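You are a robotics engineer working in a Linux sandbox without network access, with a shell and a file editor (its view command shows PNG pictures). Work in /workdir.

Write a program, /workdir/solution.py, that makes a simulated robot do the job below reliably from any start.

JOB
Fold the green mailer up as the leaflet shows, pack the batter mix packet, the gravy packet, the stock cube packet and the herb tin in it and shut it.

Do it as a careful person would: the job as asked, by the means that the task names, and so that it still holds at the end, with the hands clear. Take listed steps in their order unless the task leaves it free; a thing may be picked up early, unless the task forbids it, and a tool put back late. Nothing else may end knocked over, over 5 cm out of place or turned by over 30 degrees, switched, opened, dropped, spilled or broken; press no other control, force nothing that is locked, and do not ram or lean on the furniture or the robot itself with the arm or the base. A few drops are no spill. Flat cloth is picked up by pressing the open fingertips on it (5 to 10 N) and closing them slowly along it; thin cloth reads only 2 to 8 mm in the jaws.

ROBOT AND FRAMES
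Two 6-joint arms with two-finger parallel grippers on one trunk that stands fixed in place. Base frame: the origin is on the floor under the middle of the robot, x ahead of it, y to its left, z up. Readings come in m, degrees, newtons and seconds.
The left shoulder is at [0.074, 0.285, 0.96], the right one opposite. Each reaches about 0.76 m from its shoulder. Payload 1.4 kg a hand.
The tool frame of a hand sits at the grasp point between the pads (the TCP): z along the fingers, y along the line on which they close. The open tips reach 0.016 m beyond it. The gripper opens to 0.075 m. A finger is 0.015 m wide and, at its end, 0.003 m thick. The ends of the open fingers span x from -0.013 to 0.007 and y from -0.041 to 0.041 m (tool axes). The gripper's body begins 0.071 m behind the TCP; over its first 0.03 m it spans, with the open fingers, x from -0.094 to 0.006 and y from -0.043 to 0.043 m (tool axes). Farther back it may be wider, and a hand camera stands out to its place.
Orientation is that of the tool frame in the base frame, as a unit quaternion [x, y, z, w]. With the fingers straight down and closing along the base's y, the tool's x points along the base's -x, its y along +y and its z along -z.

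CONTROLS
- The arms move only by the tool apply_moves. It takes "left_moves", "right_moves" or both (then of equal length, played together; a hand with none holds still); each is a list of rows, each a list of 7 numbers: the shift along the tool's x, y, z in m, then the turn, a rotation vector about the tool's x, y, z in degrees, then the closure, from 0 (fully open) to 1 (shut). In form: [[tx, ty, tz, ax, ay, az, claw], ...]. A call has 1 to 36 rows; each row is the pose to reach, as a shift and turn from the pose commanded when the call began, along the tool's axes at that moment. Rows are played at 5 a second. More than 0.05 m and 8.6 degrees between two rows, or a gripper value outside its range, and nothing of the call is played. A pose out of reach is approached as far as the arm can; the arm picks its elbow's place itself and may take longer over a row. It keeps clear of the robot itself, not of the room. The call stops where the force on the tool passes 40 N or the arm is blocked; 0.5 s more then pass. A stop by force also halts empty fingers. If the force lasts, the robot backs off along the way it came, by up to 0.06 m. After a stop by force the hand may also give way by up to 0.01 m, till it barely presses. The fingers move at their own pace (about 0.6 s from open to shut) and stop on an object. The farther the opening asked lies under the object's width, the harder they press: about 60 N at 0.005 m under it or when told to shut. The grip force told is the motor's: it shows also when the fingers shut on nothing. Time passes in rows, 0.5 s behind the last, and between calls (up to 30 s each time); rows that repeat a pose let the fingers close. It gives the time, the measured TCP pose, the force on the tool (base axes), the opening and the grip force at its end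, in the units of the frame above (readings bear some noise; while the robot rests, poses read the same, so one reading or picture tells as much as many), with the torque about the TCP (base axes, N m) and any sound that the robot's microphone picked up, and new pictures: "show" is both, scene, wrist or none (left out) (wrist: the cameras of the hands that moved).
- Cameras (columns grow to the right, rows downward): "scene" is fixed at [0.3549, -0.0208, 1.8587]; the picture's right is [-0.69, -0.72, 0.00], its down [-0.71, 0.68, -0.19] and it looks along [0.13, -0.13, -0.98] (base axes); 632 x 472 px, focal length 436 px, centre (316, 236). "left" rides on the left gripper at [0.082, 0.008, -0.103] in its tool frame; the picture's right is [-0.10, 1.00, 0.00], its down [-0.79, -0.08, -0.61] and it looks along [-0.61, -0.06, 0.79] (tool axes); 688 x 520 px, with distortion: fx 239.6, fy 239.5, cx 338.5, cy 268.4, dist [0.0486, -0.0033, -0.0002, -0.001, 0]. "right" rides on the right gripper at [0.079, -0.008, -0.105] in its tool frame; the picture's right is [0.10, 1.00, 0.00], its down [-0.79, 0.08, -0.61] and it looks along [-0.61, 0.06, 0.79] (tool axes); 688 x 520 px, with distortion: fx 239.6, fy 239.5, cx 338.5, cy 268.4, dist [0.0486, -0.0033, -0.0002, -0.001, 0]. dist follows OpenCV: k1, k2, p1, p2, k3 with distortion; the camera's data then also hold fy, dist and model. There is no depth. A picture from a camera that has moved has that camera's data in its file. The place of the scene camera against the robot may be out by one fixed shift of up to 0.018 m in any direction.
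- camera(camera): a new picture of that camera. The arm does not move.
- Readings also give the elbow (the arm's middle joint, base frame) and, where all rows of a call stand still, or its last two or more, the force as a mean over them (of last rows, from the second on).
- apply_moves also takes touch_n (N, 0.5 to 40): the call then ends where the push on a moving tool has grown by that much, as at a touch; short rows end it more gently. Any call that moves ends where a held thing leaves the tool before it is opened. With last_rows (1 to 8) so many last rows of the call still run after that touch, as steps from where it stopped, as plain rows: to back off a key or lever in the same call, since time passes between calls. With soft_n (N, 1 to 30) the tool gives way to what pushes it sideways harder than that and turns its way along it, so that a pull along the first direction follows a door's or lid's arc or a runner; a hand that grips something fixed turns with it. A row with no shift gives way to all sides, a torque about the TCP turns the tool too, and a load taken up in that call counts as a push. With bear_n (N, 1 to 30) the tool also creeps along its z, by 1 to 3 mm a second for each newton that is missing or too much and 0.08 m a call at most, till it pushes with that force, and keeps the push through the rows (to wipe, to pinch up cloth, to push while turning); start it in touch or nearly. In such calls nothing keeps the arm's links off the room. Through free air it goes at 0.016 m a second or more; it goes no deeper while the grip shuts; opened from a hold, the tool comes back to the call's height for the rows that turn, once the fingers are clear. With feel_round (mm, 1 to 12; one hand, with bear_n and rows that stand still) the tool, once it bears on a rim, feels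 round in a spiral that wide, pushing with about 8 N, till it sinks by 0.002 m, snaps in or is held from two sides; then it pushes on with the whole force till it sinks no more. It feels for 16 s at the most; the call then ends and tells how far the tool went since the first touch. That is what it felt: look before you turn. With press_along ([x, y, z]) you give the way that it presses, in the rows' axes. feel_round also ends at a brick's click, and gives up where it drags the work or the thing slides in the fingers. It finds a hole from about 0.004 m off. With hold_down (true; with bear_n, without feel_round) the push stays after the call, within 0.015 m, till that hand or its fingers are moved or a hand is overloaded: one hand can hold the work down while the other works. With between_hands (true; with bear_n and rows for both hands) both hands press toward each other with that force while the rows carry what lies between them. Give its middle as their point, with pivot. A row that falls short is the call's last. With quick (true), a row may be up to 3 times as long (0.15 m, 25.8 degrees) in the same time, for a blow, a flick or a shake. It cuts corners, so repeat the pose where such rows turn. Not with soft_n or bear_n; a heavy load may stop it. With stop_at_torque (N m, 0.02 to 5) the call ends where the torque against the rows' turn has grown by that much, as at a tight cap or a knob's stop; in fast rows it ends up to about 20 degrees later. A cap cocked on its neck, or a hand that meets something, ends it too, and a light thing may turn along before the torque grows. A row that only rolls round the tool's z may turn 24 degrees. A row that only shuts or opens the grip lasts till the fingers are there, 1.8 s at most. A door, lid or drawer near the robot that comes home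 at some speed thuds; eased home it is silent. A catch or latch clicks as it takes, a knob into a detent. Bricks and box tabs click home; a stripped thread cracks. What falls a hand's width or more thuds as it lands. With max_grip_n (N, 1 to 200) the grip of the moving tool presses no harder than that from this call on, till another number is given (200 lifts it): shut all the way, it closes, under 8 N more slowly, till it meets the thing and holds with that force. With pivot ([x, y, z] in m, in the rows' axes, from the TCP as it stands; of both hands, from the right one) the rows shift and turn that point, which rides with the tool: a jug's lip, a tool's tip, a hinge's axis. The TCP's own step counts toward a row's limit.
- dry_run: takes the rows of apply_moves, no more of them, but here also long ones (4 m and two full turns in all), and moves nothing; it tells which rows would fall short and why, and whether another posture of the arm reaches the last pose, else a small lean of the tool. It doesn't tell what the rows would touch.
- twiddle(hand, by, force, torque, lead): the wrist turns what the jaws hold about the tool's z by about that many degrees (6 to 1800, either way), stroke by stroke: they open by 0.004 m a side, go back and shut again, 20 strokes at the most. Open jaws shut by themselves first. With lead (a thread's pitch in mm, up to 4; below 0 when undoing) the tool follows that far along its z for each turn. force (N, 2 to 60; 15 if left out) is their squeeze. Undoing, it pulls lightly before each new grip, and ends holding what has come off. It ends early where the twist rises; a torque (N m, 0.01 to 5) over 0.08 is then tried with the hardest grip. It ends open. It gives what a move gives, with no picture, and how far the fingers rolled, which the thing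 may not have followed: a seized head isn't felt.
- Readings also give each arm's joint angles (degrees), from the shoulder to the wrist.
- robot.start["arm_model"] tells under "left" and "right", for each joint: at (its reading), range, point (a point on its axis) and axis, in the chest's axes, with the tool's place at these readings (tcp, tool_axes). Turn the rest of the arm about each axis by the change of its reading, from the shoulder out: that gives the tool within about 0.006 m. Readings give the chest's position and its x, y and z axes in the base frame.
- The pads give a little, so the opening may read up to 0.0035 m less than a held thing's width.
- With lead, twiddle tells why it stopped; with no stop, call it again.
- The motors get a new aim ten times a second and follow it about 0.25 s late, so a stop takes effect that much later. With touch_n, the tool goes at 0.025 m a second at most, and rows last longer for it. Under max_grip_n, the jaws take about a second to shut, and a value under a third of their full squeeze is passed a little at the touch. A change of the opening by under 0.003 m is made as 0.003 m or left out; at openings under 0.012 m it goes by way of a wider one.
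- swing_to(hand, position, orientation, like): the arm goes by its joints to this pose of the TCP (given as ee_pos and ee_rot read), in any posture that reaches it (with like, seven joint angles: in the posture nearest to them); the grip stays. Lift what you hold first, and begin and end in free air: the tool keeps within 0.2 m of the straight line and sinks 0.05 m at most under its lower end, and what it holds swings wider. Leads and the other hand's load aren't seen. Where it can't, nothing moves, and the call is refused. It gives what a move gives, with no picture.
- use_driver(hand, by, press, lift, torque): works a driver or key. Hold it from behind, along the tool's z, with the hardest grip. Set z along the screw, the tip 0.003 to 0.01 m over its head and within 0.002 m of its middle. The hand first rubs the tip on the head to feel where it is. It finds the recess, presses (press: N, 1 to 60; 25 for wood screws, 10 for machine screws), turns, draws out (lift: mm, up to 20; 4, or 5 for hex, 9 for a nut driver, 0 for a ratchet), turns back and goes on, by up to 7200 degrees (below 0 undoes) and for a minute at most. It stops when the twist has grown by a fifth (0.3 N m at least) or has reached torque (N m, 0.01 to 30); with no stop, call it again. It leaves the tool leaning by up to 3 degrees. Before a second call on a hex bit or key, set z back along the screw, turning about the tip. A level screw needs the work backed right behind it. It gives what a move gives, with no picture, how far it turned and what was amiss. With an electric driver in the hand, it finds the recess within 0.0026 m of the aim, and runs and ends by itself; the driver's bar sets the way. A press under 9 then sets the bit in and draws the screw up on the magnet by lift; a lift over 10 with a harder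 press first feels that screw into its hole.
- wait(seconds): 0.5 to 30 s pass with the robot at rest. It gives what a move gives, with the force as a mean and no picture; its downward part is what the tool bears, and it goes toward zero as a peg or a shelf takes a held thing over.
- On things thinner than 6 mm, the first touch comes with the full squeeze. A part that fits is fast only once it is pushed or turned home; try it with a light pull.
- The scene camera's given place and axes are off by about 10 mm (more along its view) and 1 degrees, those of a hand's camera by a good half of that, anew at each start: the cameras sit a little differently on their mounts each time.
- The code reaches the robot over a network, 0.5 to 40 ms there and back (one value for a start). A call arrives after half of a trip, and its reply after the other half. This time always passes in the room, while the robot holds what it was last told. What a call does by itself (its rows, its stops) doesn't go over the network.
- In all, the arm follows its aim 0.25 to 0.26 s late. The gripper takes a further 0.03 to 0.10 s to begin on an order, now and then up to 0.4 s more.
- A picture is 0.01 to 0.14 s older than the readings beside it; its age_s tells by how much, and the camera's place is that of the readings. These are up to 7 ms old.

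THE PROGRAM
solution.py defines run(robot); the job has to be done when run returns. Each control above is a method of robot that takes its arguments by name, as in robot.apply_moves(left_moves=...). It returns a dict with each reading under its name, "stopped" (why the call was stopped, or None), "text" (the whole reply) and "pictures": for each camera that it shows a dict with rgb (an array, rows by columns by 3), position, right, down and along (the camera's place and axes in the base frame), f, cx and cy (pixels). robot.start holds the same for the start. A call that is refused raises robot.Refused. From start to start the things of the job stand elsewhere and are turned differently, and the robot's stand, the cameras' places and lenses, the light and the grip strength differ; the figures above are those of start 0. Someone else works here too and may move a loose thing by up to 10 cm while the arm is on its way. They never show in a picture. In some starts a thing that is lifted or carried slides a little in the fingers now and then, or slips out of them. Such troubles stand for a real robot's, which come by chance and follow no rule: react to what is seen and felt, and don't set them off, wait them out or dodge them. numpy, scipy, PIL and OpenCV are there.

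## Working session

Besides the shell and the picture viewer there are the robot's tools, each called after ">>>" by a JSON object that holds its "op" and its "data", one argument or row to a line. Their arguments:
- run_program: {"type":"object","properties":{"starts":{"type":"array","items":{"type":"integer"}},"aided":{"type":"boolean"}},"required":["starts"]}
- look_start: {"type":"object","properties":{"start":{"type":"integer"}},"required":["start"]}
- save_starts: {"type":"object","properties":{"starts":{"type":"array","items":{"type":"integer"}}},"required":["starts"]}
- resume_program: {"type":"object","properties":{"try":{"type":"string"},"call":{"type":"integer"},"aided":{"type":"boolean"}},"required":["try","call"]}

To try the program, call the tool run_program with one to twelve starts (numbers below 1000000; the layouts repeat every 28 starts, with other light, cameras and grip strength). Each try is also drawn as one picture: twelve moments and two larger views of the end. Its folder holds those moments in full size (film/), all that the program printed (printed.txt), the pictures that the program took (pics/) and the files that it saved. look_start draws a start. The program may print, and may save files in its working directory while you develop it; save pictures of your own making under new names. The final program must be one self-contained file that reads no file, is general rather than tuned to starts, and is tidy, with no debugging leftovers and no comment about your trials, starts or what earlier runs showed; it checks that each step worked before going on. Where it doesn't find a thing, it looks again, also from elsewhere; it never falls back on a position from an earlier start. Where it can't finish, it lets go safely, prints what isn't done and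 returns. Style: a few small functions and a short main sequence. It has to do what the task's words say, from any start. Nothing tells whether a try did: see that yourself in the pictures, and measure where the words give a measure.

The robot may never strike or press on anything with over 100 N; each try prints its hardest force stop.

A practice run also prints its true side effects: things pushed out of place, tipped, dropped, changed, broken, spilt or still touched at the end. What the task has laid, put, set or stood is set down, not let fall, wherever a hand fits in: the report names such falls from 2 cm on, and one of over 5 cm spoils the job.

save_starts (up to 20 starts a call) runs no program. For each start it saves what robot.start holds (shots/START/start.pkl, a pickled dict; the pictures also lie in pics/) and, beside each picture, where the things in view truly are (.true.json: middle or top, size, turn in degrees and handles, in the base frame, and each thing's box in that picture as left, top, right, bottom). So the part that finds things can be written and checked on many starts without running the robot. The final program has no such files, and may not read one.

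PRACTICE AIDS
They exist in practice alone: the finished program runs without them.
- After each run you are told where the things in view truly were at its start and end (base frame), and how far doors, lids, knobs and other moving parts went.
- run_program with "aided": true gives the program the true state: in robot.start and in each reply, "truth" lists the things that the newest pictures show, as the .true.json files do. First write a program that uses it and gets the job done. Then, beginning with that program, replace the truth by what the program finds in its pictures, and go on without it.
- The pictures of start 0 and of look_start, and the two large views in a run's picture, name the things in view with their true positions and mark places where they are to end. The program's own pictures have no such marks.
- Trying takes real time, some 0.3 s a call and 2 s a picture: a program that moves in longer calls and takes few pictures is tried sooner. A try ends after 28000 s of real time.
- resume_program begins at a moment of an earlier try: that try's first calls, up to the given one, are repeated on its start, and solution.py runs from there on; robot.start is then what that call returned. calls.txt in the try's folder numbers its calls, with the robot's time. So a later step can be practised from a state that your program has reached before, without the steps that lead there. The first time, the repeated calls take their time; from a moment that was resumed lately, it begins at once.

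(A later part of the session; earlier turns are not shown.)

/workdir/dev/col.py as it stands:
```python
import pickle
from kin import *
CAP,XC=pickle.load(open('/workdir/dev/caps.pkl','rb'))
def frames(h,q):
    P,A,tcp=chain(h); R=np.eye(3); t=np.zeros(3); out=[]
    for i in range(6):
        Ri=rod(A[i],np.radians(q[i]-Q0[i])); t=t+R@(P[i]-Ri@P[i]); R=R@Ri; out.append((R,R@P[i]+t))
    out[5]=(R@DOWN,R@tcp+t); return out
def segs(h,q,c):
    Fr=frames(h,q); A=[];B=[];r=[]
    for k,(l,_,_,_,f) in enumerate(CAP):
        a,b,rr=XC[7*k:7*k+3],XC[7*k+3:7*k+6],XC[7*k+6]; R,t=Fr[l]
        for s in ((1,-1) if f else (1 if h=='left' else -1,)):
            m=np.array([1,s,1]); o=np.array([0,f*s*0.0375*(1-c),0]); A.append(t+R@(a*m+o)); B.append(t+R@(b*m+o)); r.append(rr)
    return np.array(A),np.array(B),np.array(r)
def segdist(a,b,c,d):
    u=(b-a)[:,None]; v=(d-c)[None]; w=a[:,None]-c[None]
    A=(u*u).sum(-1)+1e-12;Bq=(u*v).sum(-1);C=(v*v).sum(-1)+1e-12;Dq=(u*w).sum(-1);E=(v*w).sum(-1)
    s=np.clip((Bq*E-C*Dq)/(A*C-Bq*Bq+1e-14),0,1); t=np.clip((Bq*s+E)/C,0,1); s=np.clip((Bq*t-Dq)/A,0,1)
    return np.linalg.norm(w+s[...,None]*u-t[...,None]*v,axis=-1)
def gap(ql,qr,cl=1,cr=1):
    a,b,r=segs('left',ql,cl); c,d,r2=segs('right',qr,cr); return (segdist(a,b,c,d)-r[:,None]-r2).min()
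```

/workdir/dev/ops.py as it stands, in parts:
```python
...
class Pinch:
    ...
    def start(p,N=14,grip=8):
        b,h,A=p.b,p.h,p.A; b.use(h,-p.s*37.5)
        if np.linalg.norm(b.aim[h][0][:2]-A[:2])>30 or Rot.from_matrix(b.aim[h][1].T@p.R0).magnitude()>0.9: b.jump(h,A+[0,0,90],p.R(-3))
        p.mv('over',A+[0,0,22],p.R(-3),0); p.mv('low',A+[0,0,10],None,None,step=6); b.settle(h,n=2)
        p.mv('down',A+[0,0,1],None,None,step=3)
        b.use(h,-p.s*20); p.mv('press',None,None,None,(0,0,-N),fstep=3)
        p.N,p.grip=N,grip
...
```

View /workdir/view/lay.png

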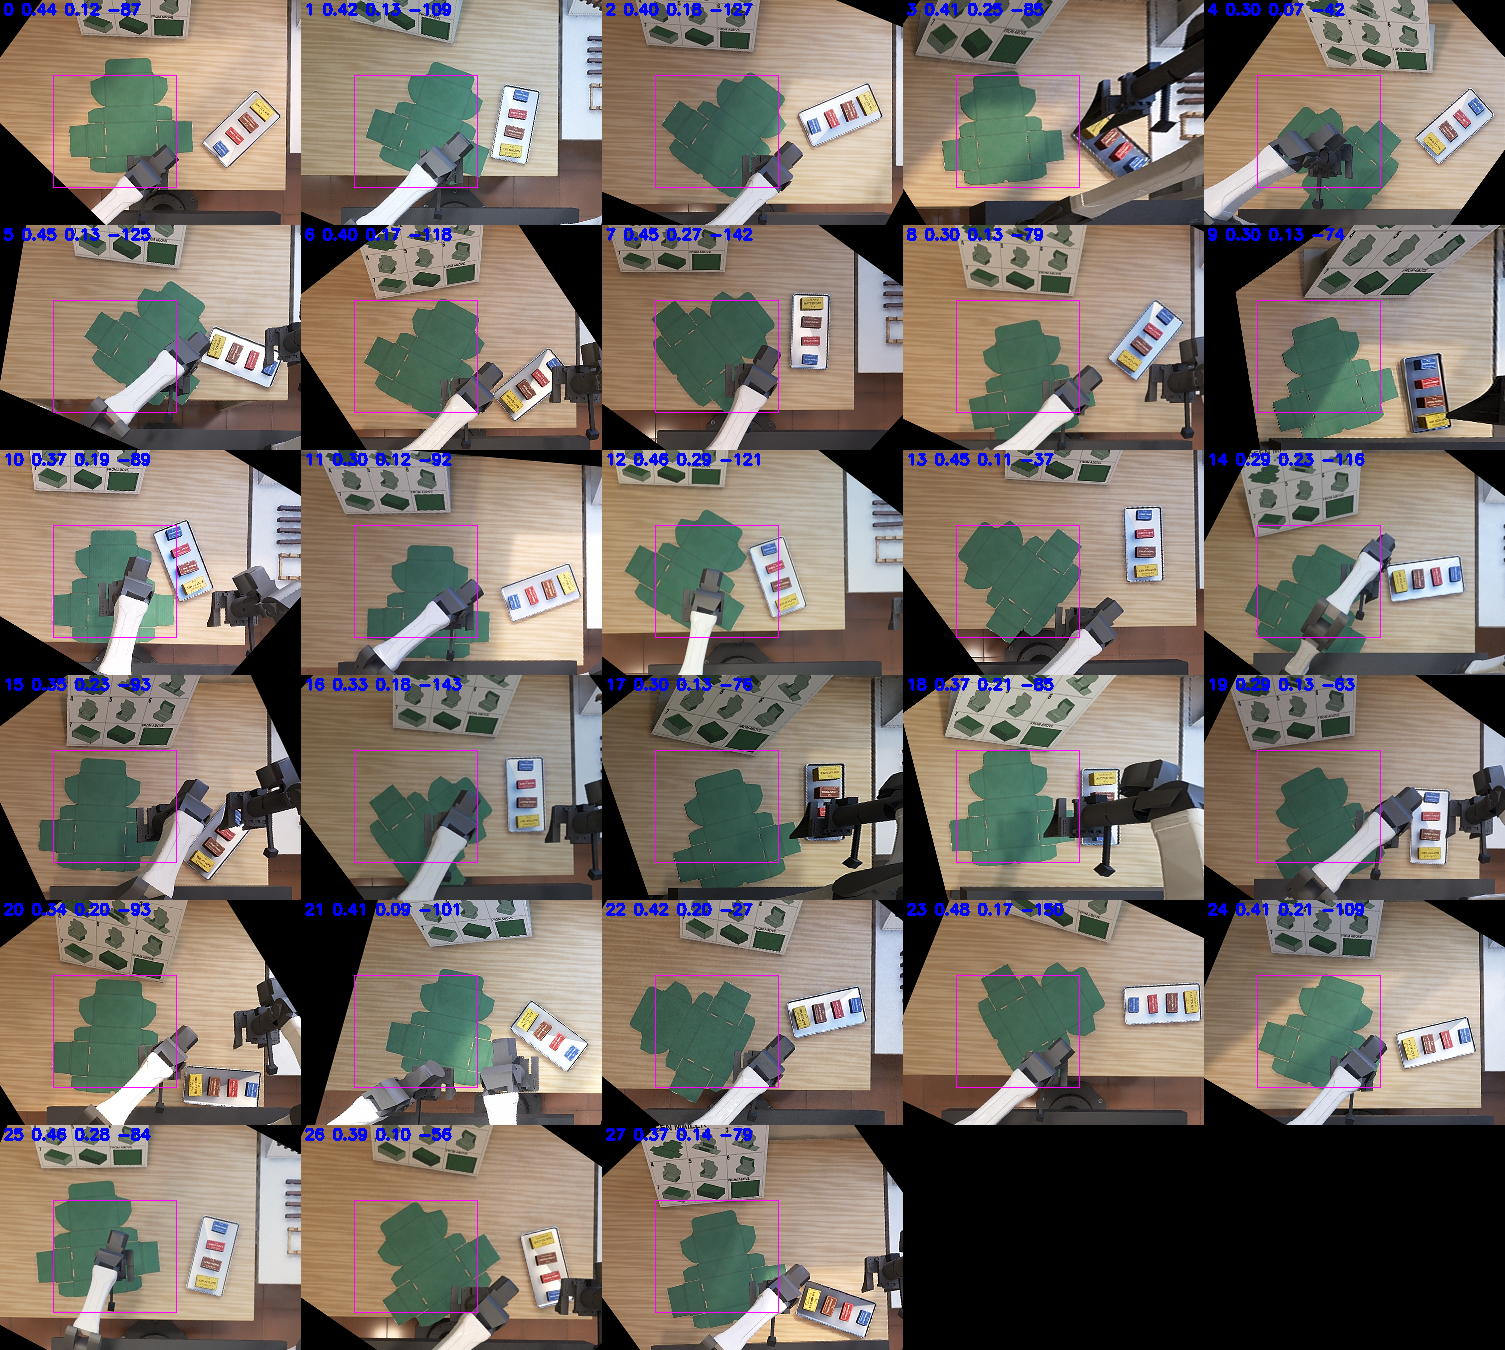

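```bash
cd /workdir; cat > /tmp/c.py <<'E'
import sys; sys.path.insert(0,'/workdir/dev')
from cam import *; from kin import *; import pickle,json,glob
from col import CAP,XC
r=pickle.load(open('shots/3/start.pkl','rb'))
for c in('scene','left'): print({k:v for k,v in r['pictures'][c].items() if k!='rgb'})
print({tuple(np.round(pickle.load(open(f'shots/{s}/start.pkl','rb'))['chest position'],3)) for s in range(28)})
S={}
for s in range(28):
    for t in json.load(open(f'shots/{s}/pics/000_scene.true.json'))['things']:
        if 'mailer ' not in t['name']: S.setdefault(t['name'],set()).add(tuple(t.get('size',())))
print(S)
for k,c in enumerate(CAP): print(c[0],c[4],(XC[7*k:7*k+7]*1000).round())
from PIL import Image
T=[]
for s,c in[(s,'left') for s in(1,3,4,7,9,12,14,16,17,18,21,27)]:
    im=pickle.load(open(f'shots/{s}/start.pkl','rb'))['pictures'][c]['rgb']; T.append(cv2.resize(im,(344,260),interpolation=cv2.INTER_AREA))
Image.fromarray(np.vstack([np.hstack(T[i:i+4]) for i in(0,4,8)])).save('view/w.png')
import subprocess
print(len(glob.glob('runs/*/*_left.pkl')),sorted({f.split('/')[1] for f in glob.glob('runs/*/*.pkl') if 'start21' not in f}))
E
python3 /tmp/c.py; for f in 072 075 079; do grep -v '^ ' runs/${f}_start21/log.txt | sed -E 's/ [A-Za-z]+=-?0\.[0-9]//g; s/ r\([-0-9 ]*\) F/ F/g; s/ \| [lr]\([^|]*//g' | awk 'NR%4==0' | cut -c1-170 | tail -22; done
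```

```text
{'position': array([-0.1256,  1.1299,  1.572 ]), 'right': array([-0.8435, -0.5371,  0.    ]), 'down': array([-0.2998,  0.4709, -0.8297]), 'along': array([ 0.4456, -0.6999, -0.5582]), 'f': 648.4, 'cx': 316.0, 'cy': 236.0, 'age_s': 0.06}
{'position': array([0.268 , 0.1982, 1.0559]), 'right': array([0.1043, 0.9945, 0.0003]), 'down': array([ 0.7884, -0.0829,  0.6095]), 'along': array([ 0.6063, -0.0634, -0.7928]), 'f': 239.6, 'cx': 338.5, 'cy': 268.4, 'fy': 239.5, 'dist': array([ 0.0486, -0.0033, -0.0002, -0.001 ,  0.    ]), 'model': 'radial', 'age_s': 0.021}
{(np.float64(0.0), np.float64(-0.0), np.float64(0.96))}
{'green mailer': {(0.216, 0.133, 0.003)}, 'batter mix packet': {(0.085, 0.048, 0.022)}, 'gravy packet': {(0.075, 0.042, 0.021)}, 'stock cube packet': {(0.07, 0.034, 0.019)}, 'herb tin': {(0.058, 0.04, 0.02)}, 'pot stand frame': {(0.18, 0.104, 0.018)}, 'small steel tray': {(0.15, 0.3, 0.012)}}
1 0 [-14. -29.  -5.  -2.   4. 264.  42.]
2 0 [ -2.   1.   3.  38. -45.  58.  39.]
2 0 [ 60.  10.  78. 242.   9.  55.  45.]
3 0 [  5.  -6.  -2. -32.  14.   6.  46.]
3 0 [ -1.   4. -66.  67.   0. -69.  36.]
5 0 [ -49.  -10. -219.  -49.   -8. -113.    3.]
5 0 [-90. -71. -69. -57.  76. -98.   2.]
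5 0 [-29. -75. -80. -17.  36. -95.   1.]
5 1 [ -1.  11.  11.  12.  28. -83.   1.]
5 1 [  -5.    4.    6. -103.   32.  -63.    1.]
5 0 [ 104.    2. -115.   87.   15.  -86.    3.]
5 0 [   4.   -2. -120.   98.   -0. -136.    2.]
146 ['006_start10']
#240 release| M(-2 -18 2 y10 t0) F=90.7 Lid=1.1 LW=25.7 RFe=-29.9 RBe=-1.4  
#244 goto| M(0 0 2 y0 t0) F=90.7 LW=25.7 LFe=-29.9 RFe=-29.9  
#254 carry| M(1 -19 3 y-0 t1) F=92.9 LFe=-12.4 RFe=-29.9  
#260 ear90| M(-4 8 1 y2 t0) F=92 LFe=-8.7 RFe=81.3 RBe=-1.4  
#265 both| r(149 -24.5 91.5) e(0 1 0) F(-2 0 -1) g0 | M(-2 6 2 y1 t0) F=92.1 LFe=-11 RFe=106.1 RBe=-1.4  
#271 ear90| M(0 0 2 y-1 t0) F=91.9 LFe=-11.4 RFe=92.6 RBe=99.2  
#277 | M(1 -0 2 y-1 t0) F=91.8 LFe=-12.2 RFe=90.3  
#281 up| M(1 -0 2 y-1 t0) F=91.5 LW=25.6 LFe=-20.1 RFe=90.3 RBe=89.8  
#287 close| M(0 4 2 y-0 t0) F=91.1 B=60.1 LW=25.6 LFe=-20.2 RFe=90.3 RBe=89.8  
#291 pre| M(0 0 2 y-0 t0) F=87.7 LFe=-19.2 RFe=90.3 RBe=89.8  
#298 back| M(0 0 1 y-0 t0) F=87.5 LFe=87 RFe=90.3 RBe=89.8  
#302 pre| M(0 0 1 y-0 t0) F=87.5 LW=25.6 RFe=90.3 RBe=89.8  
#311 back| M(0 0 1 y-0 t0) F=87.4 LW=25.6 LFe=87 RFe=90.3 LBe=93.3 RBe=89.8  
#317 down| M(0 0 2 y-0 t0) F=87.4 B=59.3 LW=25.6 LFe=87 RFe=90.3 LBe=93.3  
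#321 raise| M(0 0 1 y-0 t0) F=87.3 LW=19.2 LFe=87 RFe=90.3 LBe=89.7 RBe=89.8  
#325 open| M(0 0 1 y-0 t0) F=87.4 LW=18.9 LFe=87.5 RFe=90.3 LBe=89.8 RBe=89.8  
#329 goto| M(0 0 1 y-0 t0) F=87.4 B=89.4 LW=18.9 LFe=87.5 LBe=89.9  
#335 lift10| r(237 -10.1 26.0) e(-2 0 3) F(7 -1 0) g0 | M(0 0 1 y-0 t0) B=89.4 LW=18.9 LFe=88 LBe=90.5 RO=2.3 RT=8.8 RI=8.5  
#344 roll4| M(0 0 1 y-0 t0) LW=18.9 LFe=88 RFe=90.3 LBe=90.4 RO=50.5 RT=32 RI=9  
#354 roll14| M(0 0 1 y-0 t0) LFe=87.9 RFe=90.2 LBe=90.4 RBe=90 RO=89.4 RT=98.6 RI=14.8  
#358 roll18| M(2 -0 2 y-0 t0) LW=18.9 LFe=87.5 RFe=89.5 LBe=90.1 RBe=89.5 RO=89.1 RT=97.9 RI=63.4  
#362 unload| M(3 1 1 y-0 t0) F=87.4 LW=18.9 LFe=87.1 RFe=89.6 LBe=89.8 RO=90 RT=71 RI=109.1  
#369 open| M(0 0 2 y-0 t0) F=87.4 LW=18.9 LFe=87 RFe=89.6 LBe=89.7 RO=89.7 RT=77.8 RI=101.4  
#377 down| M(0 0 1 y-0 t0) LW=18.9 LFe=87 LBe=89.7 RO=89.7 RT=78.3 RI=100.9  
#381 press20| M(0 0 1 y-0 t0) LW=18.9 LFe=86.9 LBe=89.6 RO=89.6 RT=80.3 RI=99  
#385 | M(0 0 2 y-0 t0) F=88 B=89.2 Lid=-1.4 LW=18.7 RO=89.6 RT=80.3 RI=99  
#391 down| M(0 0 2 y-0 t0) F=88 RFe=89.6 RBe=89.6 RO=89.6 RT=80.3 RI=99  
#395 lift42| r(102 -11.3 66.9) e(0 -3 -3) F(3 -3 23) g37 | M(0 0 1 y-0 t0) LW=18.7 LFe=85.3 RFe=90 RBe=90 RO=90.4 RT=80.3 RI=99  
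#408 roll10| M(0 0 1 y-0 t0) LW=18.7 LFe=85.3 RFe=90 LBe=89.5 RBe=90 RO=90.4 RT=80.3 RI=99  
#414 roll16| M(0 0 1 y-0 t0) LFe=85.3 RFe=90 LBe=89.5 RBe=90 RO=90.4 RT=80.3 RI=98.9  
#418 squeeze| M(-1 0 2 y-0 t0) LFe=89.7 RFe=89.9 LBe=89.5 RBe=89.7 RO=89.7 RT=80.4 RI=98.9  
#423 seat| M(-1 0 1 y-0 t0) F=91.2 LFe=89.9 LBe=89.5 RO=89.7 RT=80.4 RI=98.9  
#412 wing| M(0 0 1 y-0 t0) F=89.1 B=85.2 Lid=-5.9 Tuck=-1.2 LW=-20.2 LBe=89.5 RBe=89.6 RO=89.6 RT=80.3 RI=99  
#416 both| r(46 -72.2 37.3) e(1 -2 -4) F(1 0 14) g2 | M(0 0 2 y-0 t0) F=89.2 B=87.3 Lid=-1.3 LW=-3.4 LFe=85.3 LBe=89.5 RO=89.6 RT=80.3 LI=1.3 RI=99  
#428 roll1| M(6 2 1 y-1 t0) F=89.4 B=87.6 LFe=85.3 LBe=89.5 LO=17.4 RO=89.6 LT=51.2 RT=80.3 LI=2.1 RI=99  
#442 roll5| M(7 2 1 y-1 t0) F=89.8 B=87.7 LFe=89.6 LBe=89.5 LO=89.1 RO=89.6 LT=98 RT=80.3 LI=63.3 RI=99  
#446 up| M(4 -1 3 y1 t1) F=91.1 LFe=89.6 LBe=89.6 RBe=89.6 LO=89.7 RO=89.7 LT=80 RT=80.3 LI=99.3 RI=99 STOP stopped in row 2 (left hand): the held thing left the tool; th
#450 up| M(4 -1 2 y-0 t0) F=90 LW=-3.4 LFe=89.6 LBe=89.6 LO=89.6 RO=89.6 LT=81.1 RT=80.3 LI=98.2 RI=99  
#458 both| r(46 -70.7 41.3) e(0 0 0) F(1 -1 -1) g2 | M(4 -1 2 y-0 t0) F=90 B=89.3 LW=-3.4 LBe=89.6 LO=89.7 RO=89.6 LT=81.1 RT=80.3 LI=98.2 RI=99  
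#462 unload| M(4 -1 1 y-0 t0) F=90 B=89.4 LW=-3.4 LBe=89.6 LO=89.6 RO=89.6 LT=81.1 RT=80.3 LI=98.2 RI=99  
```

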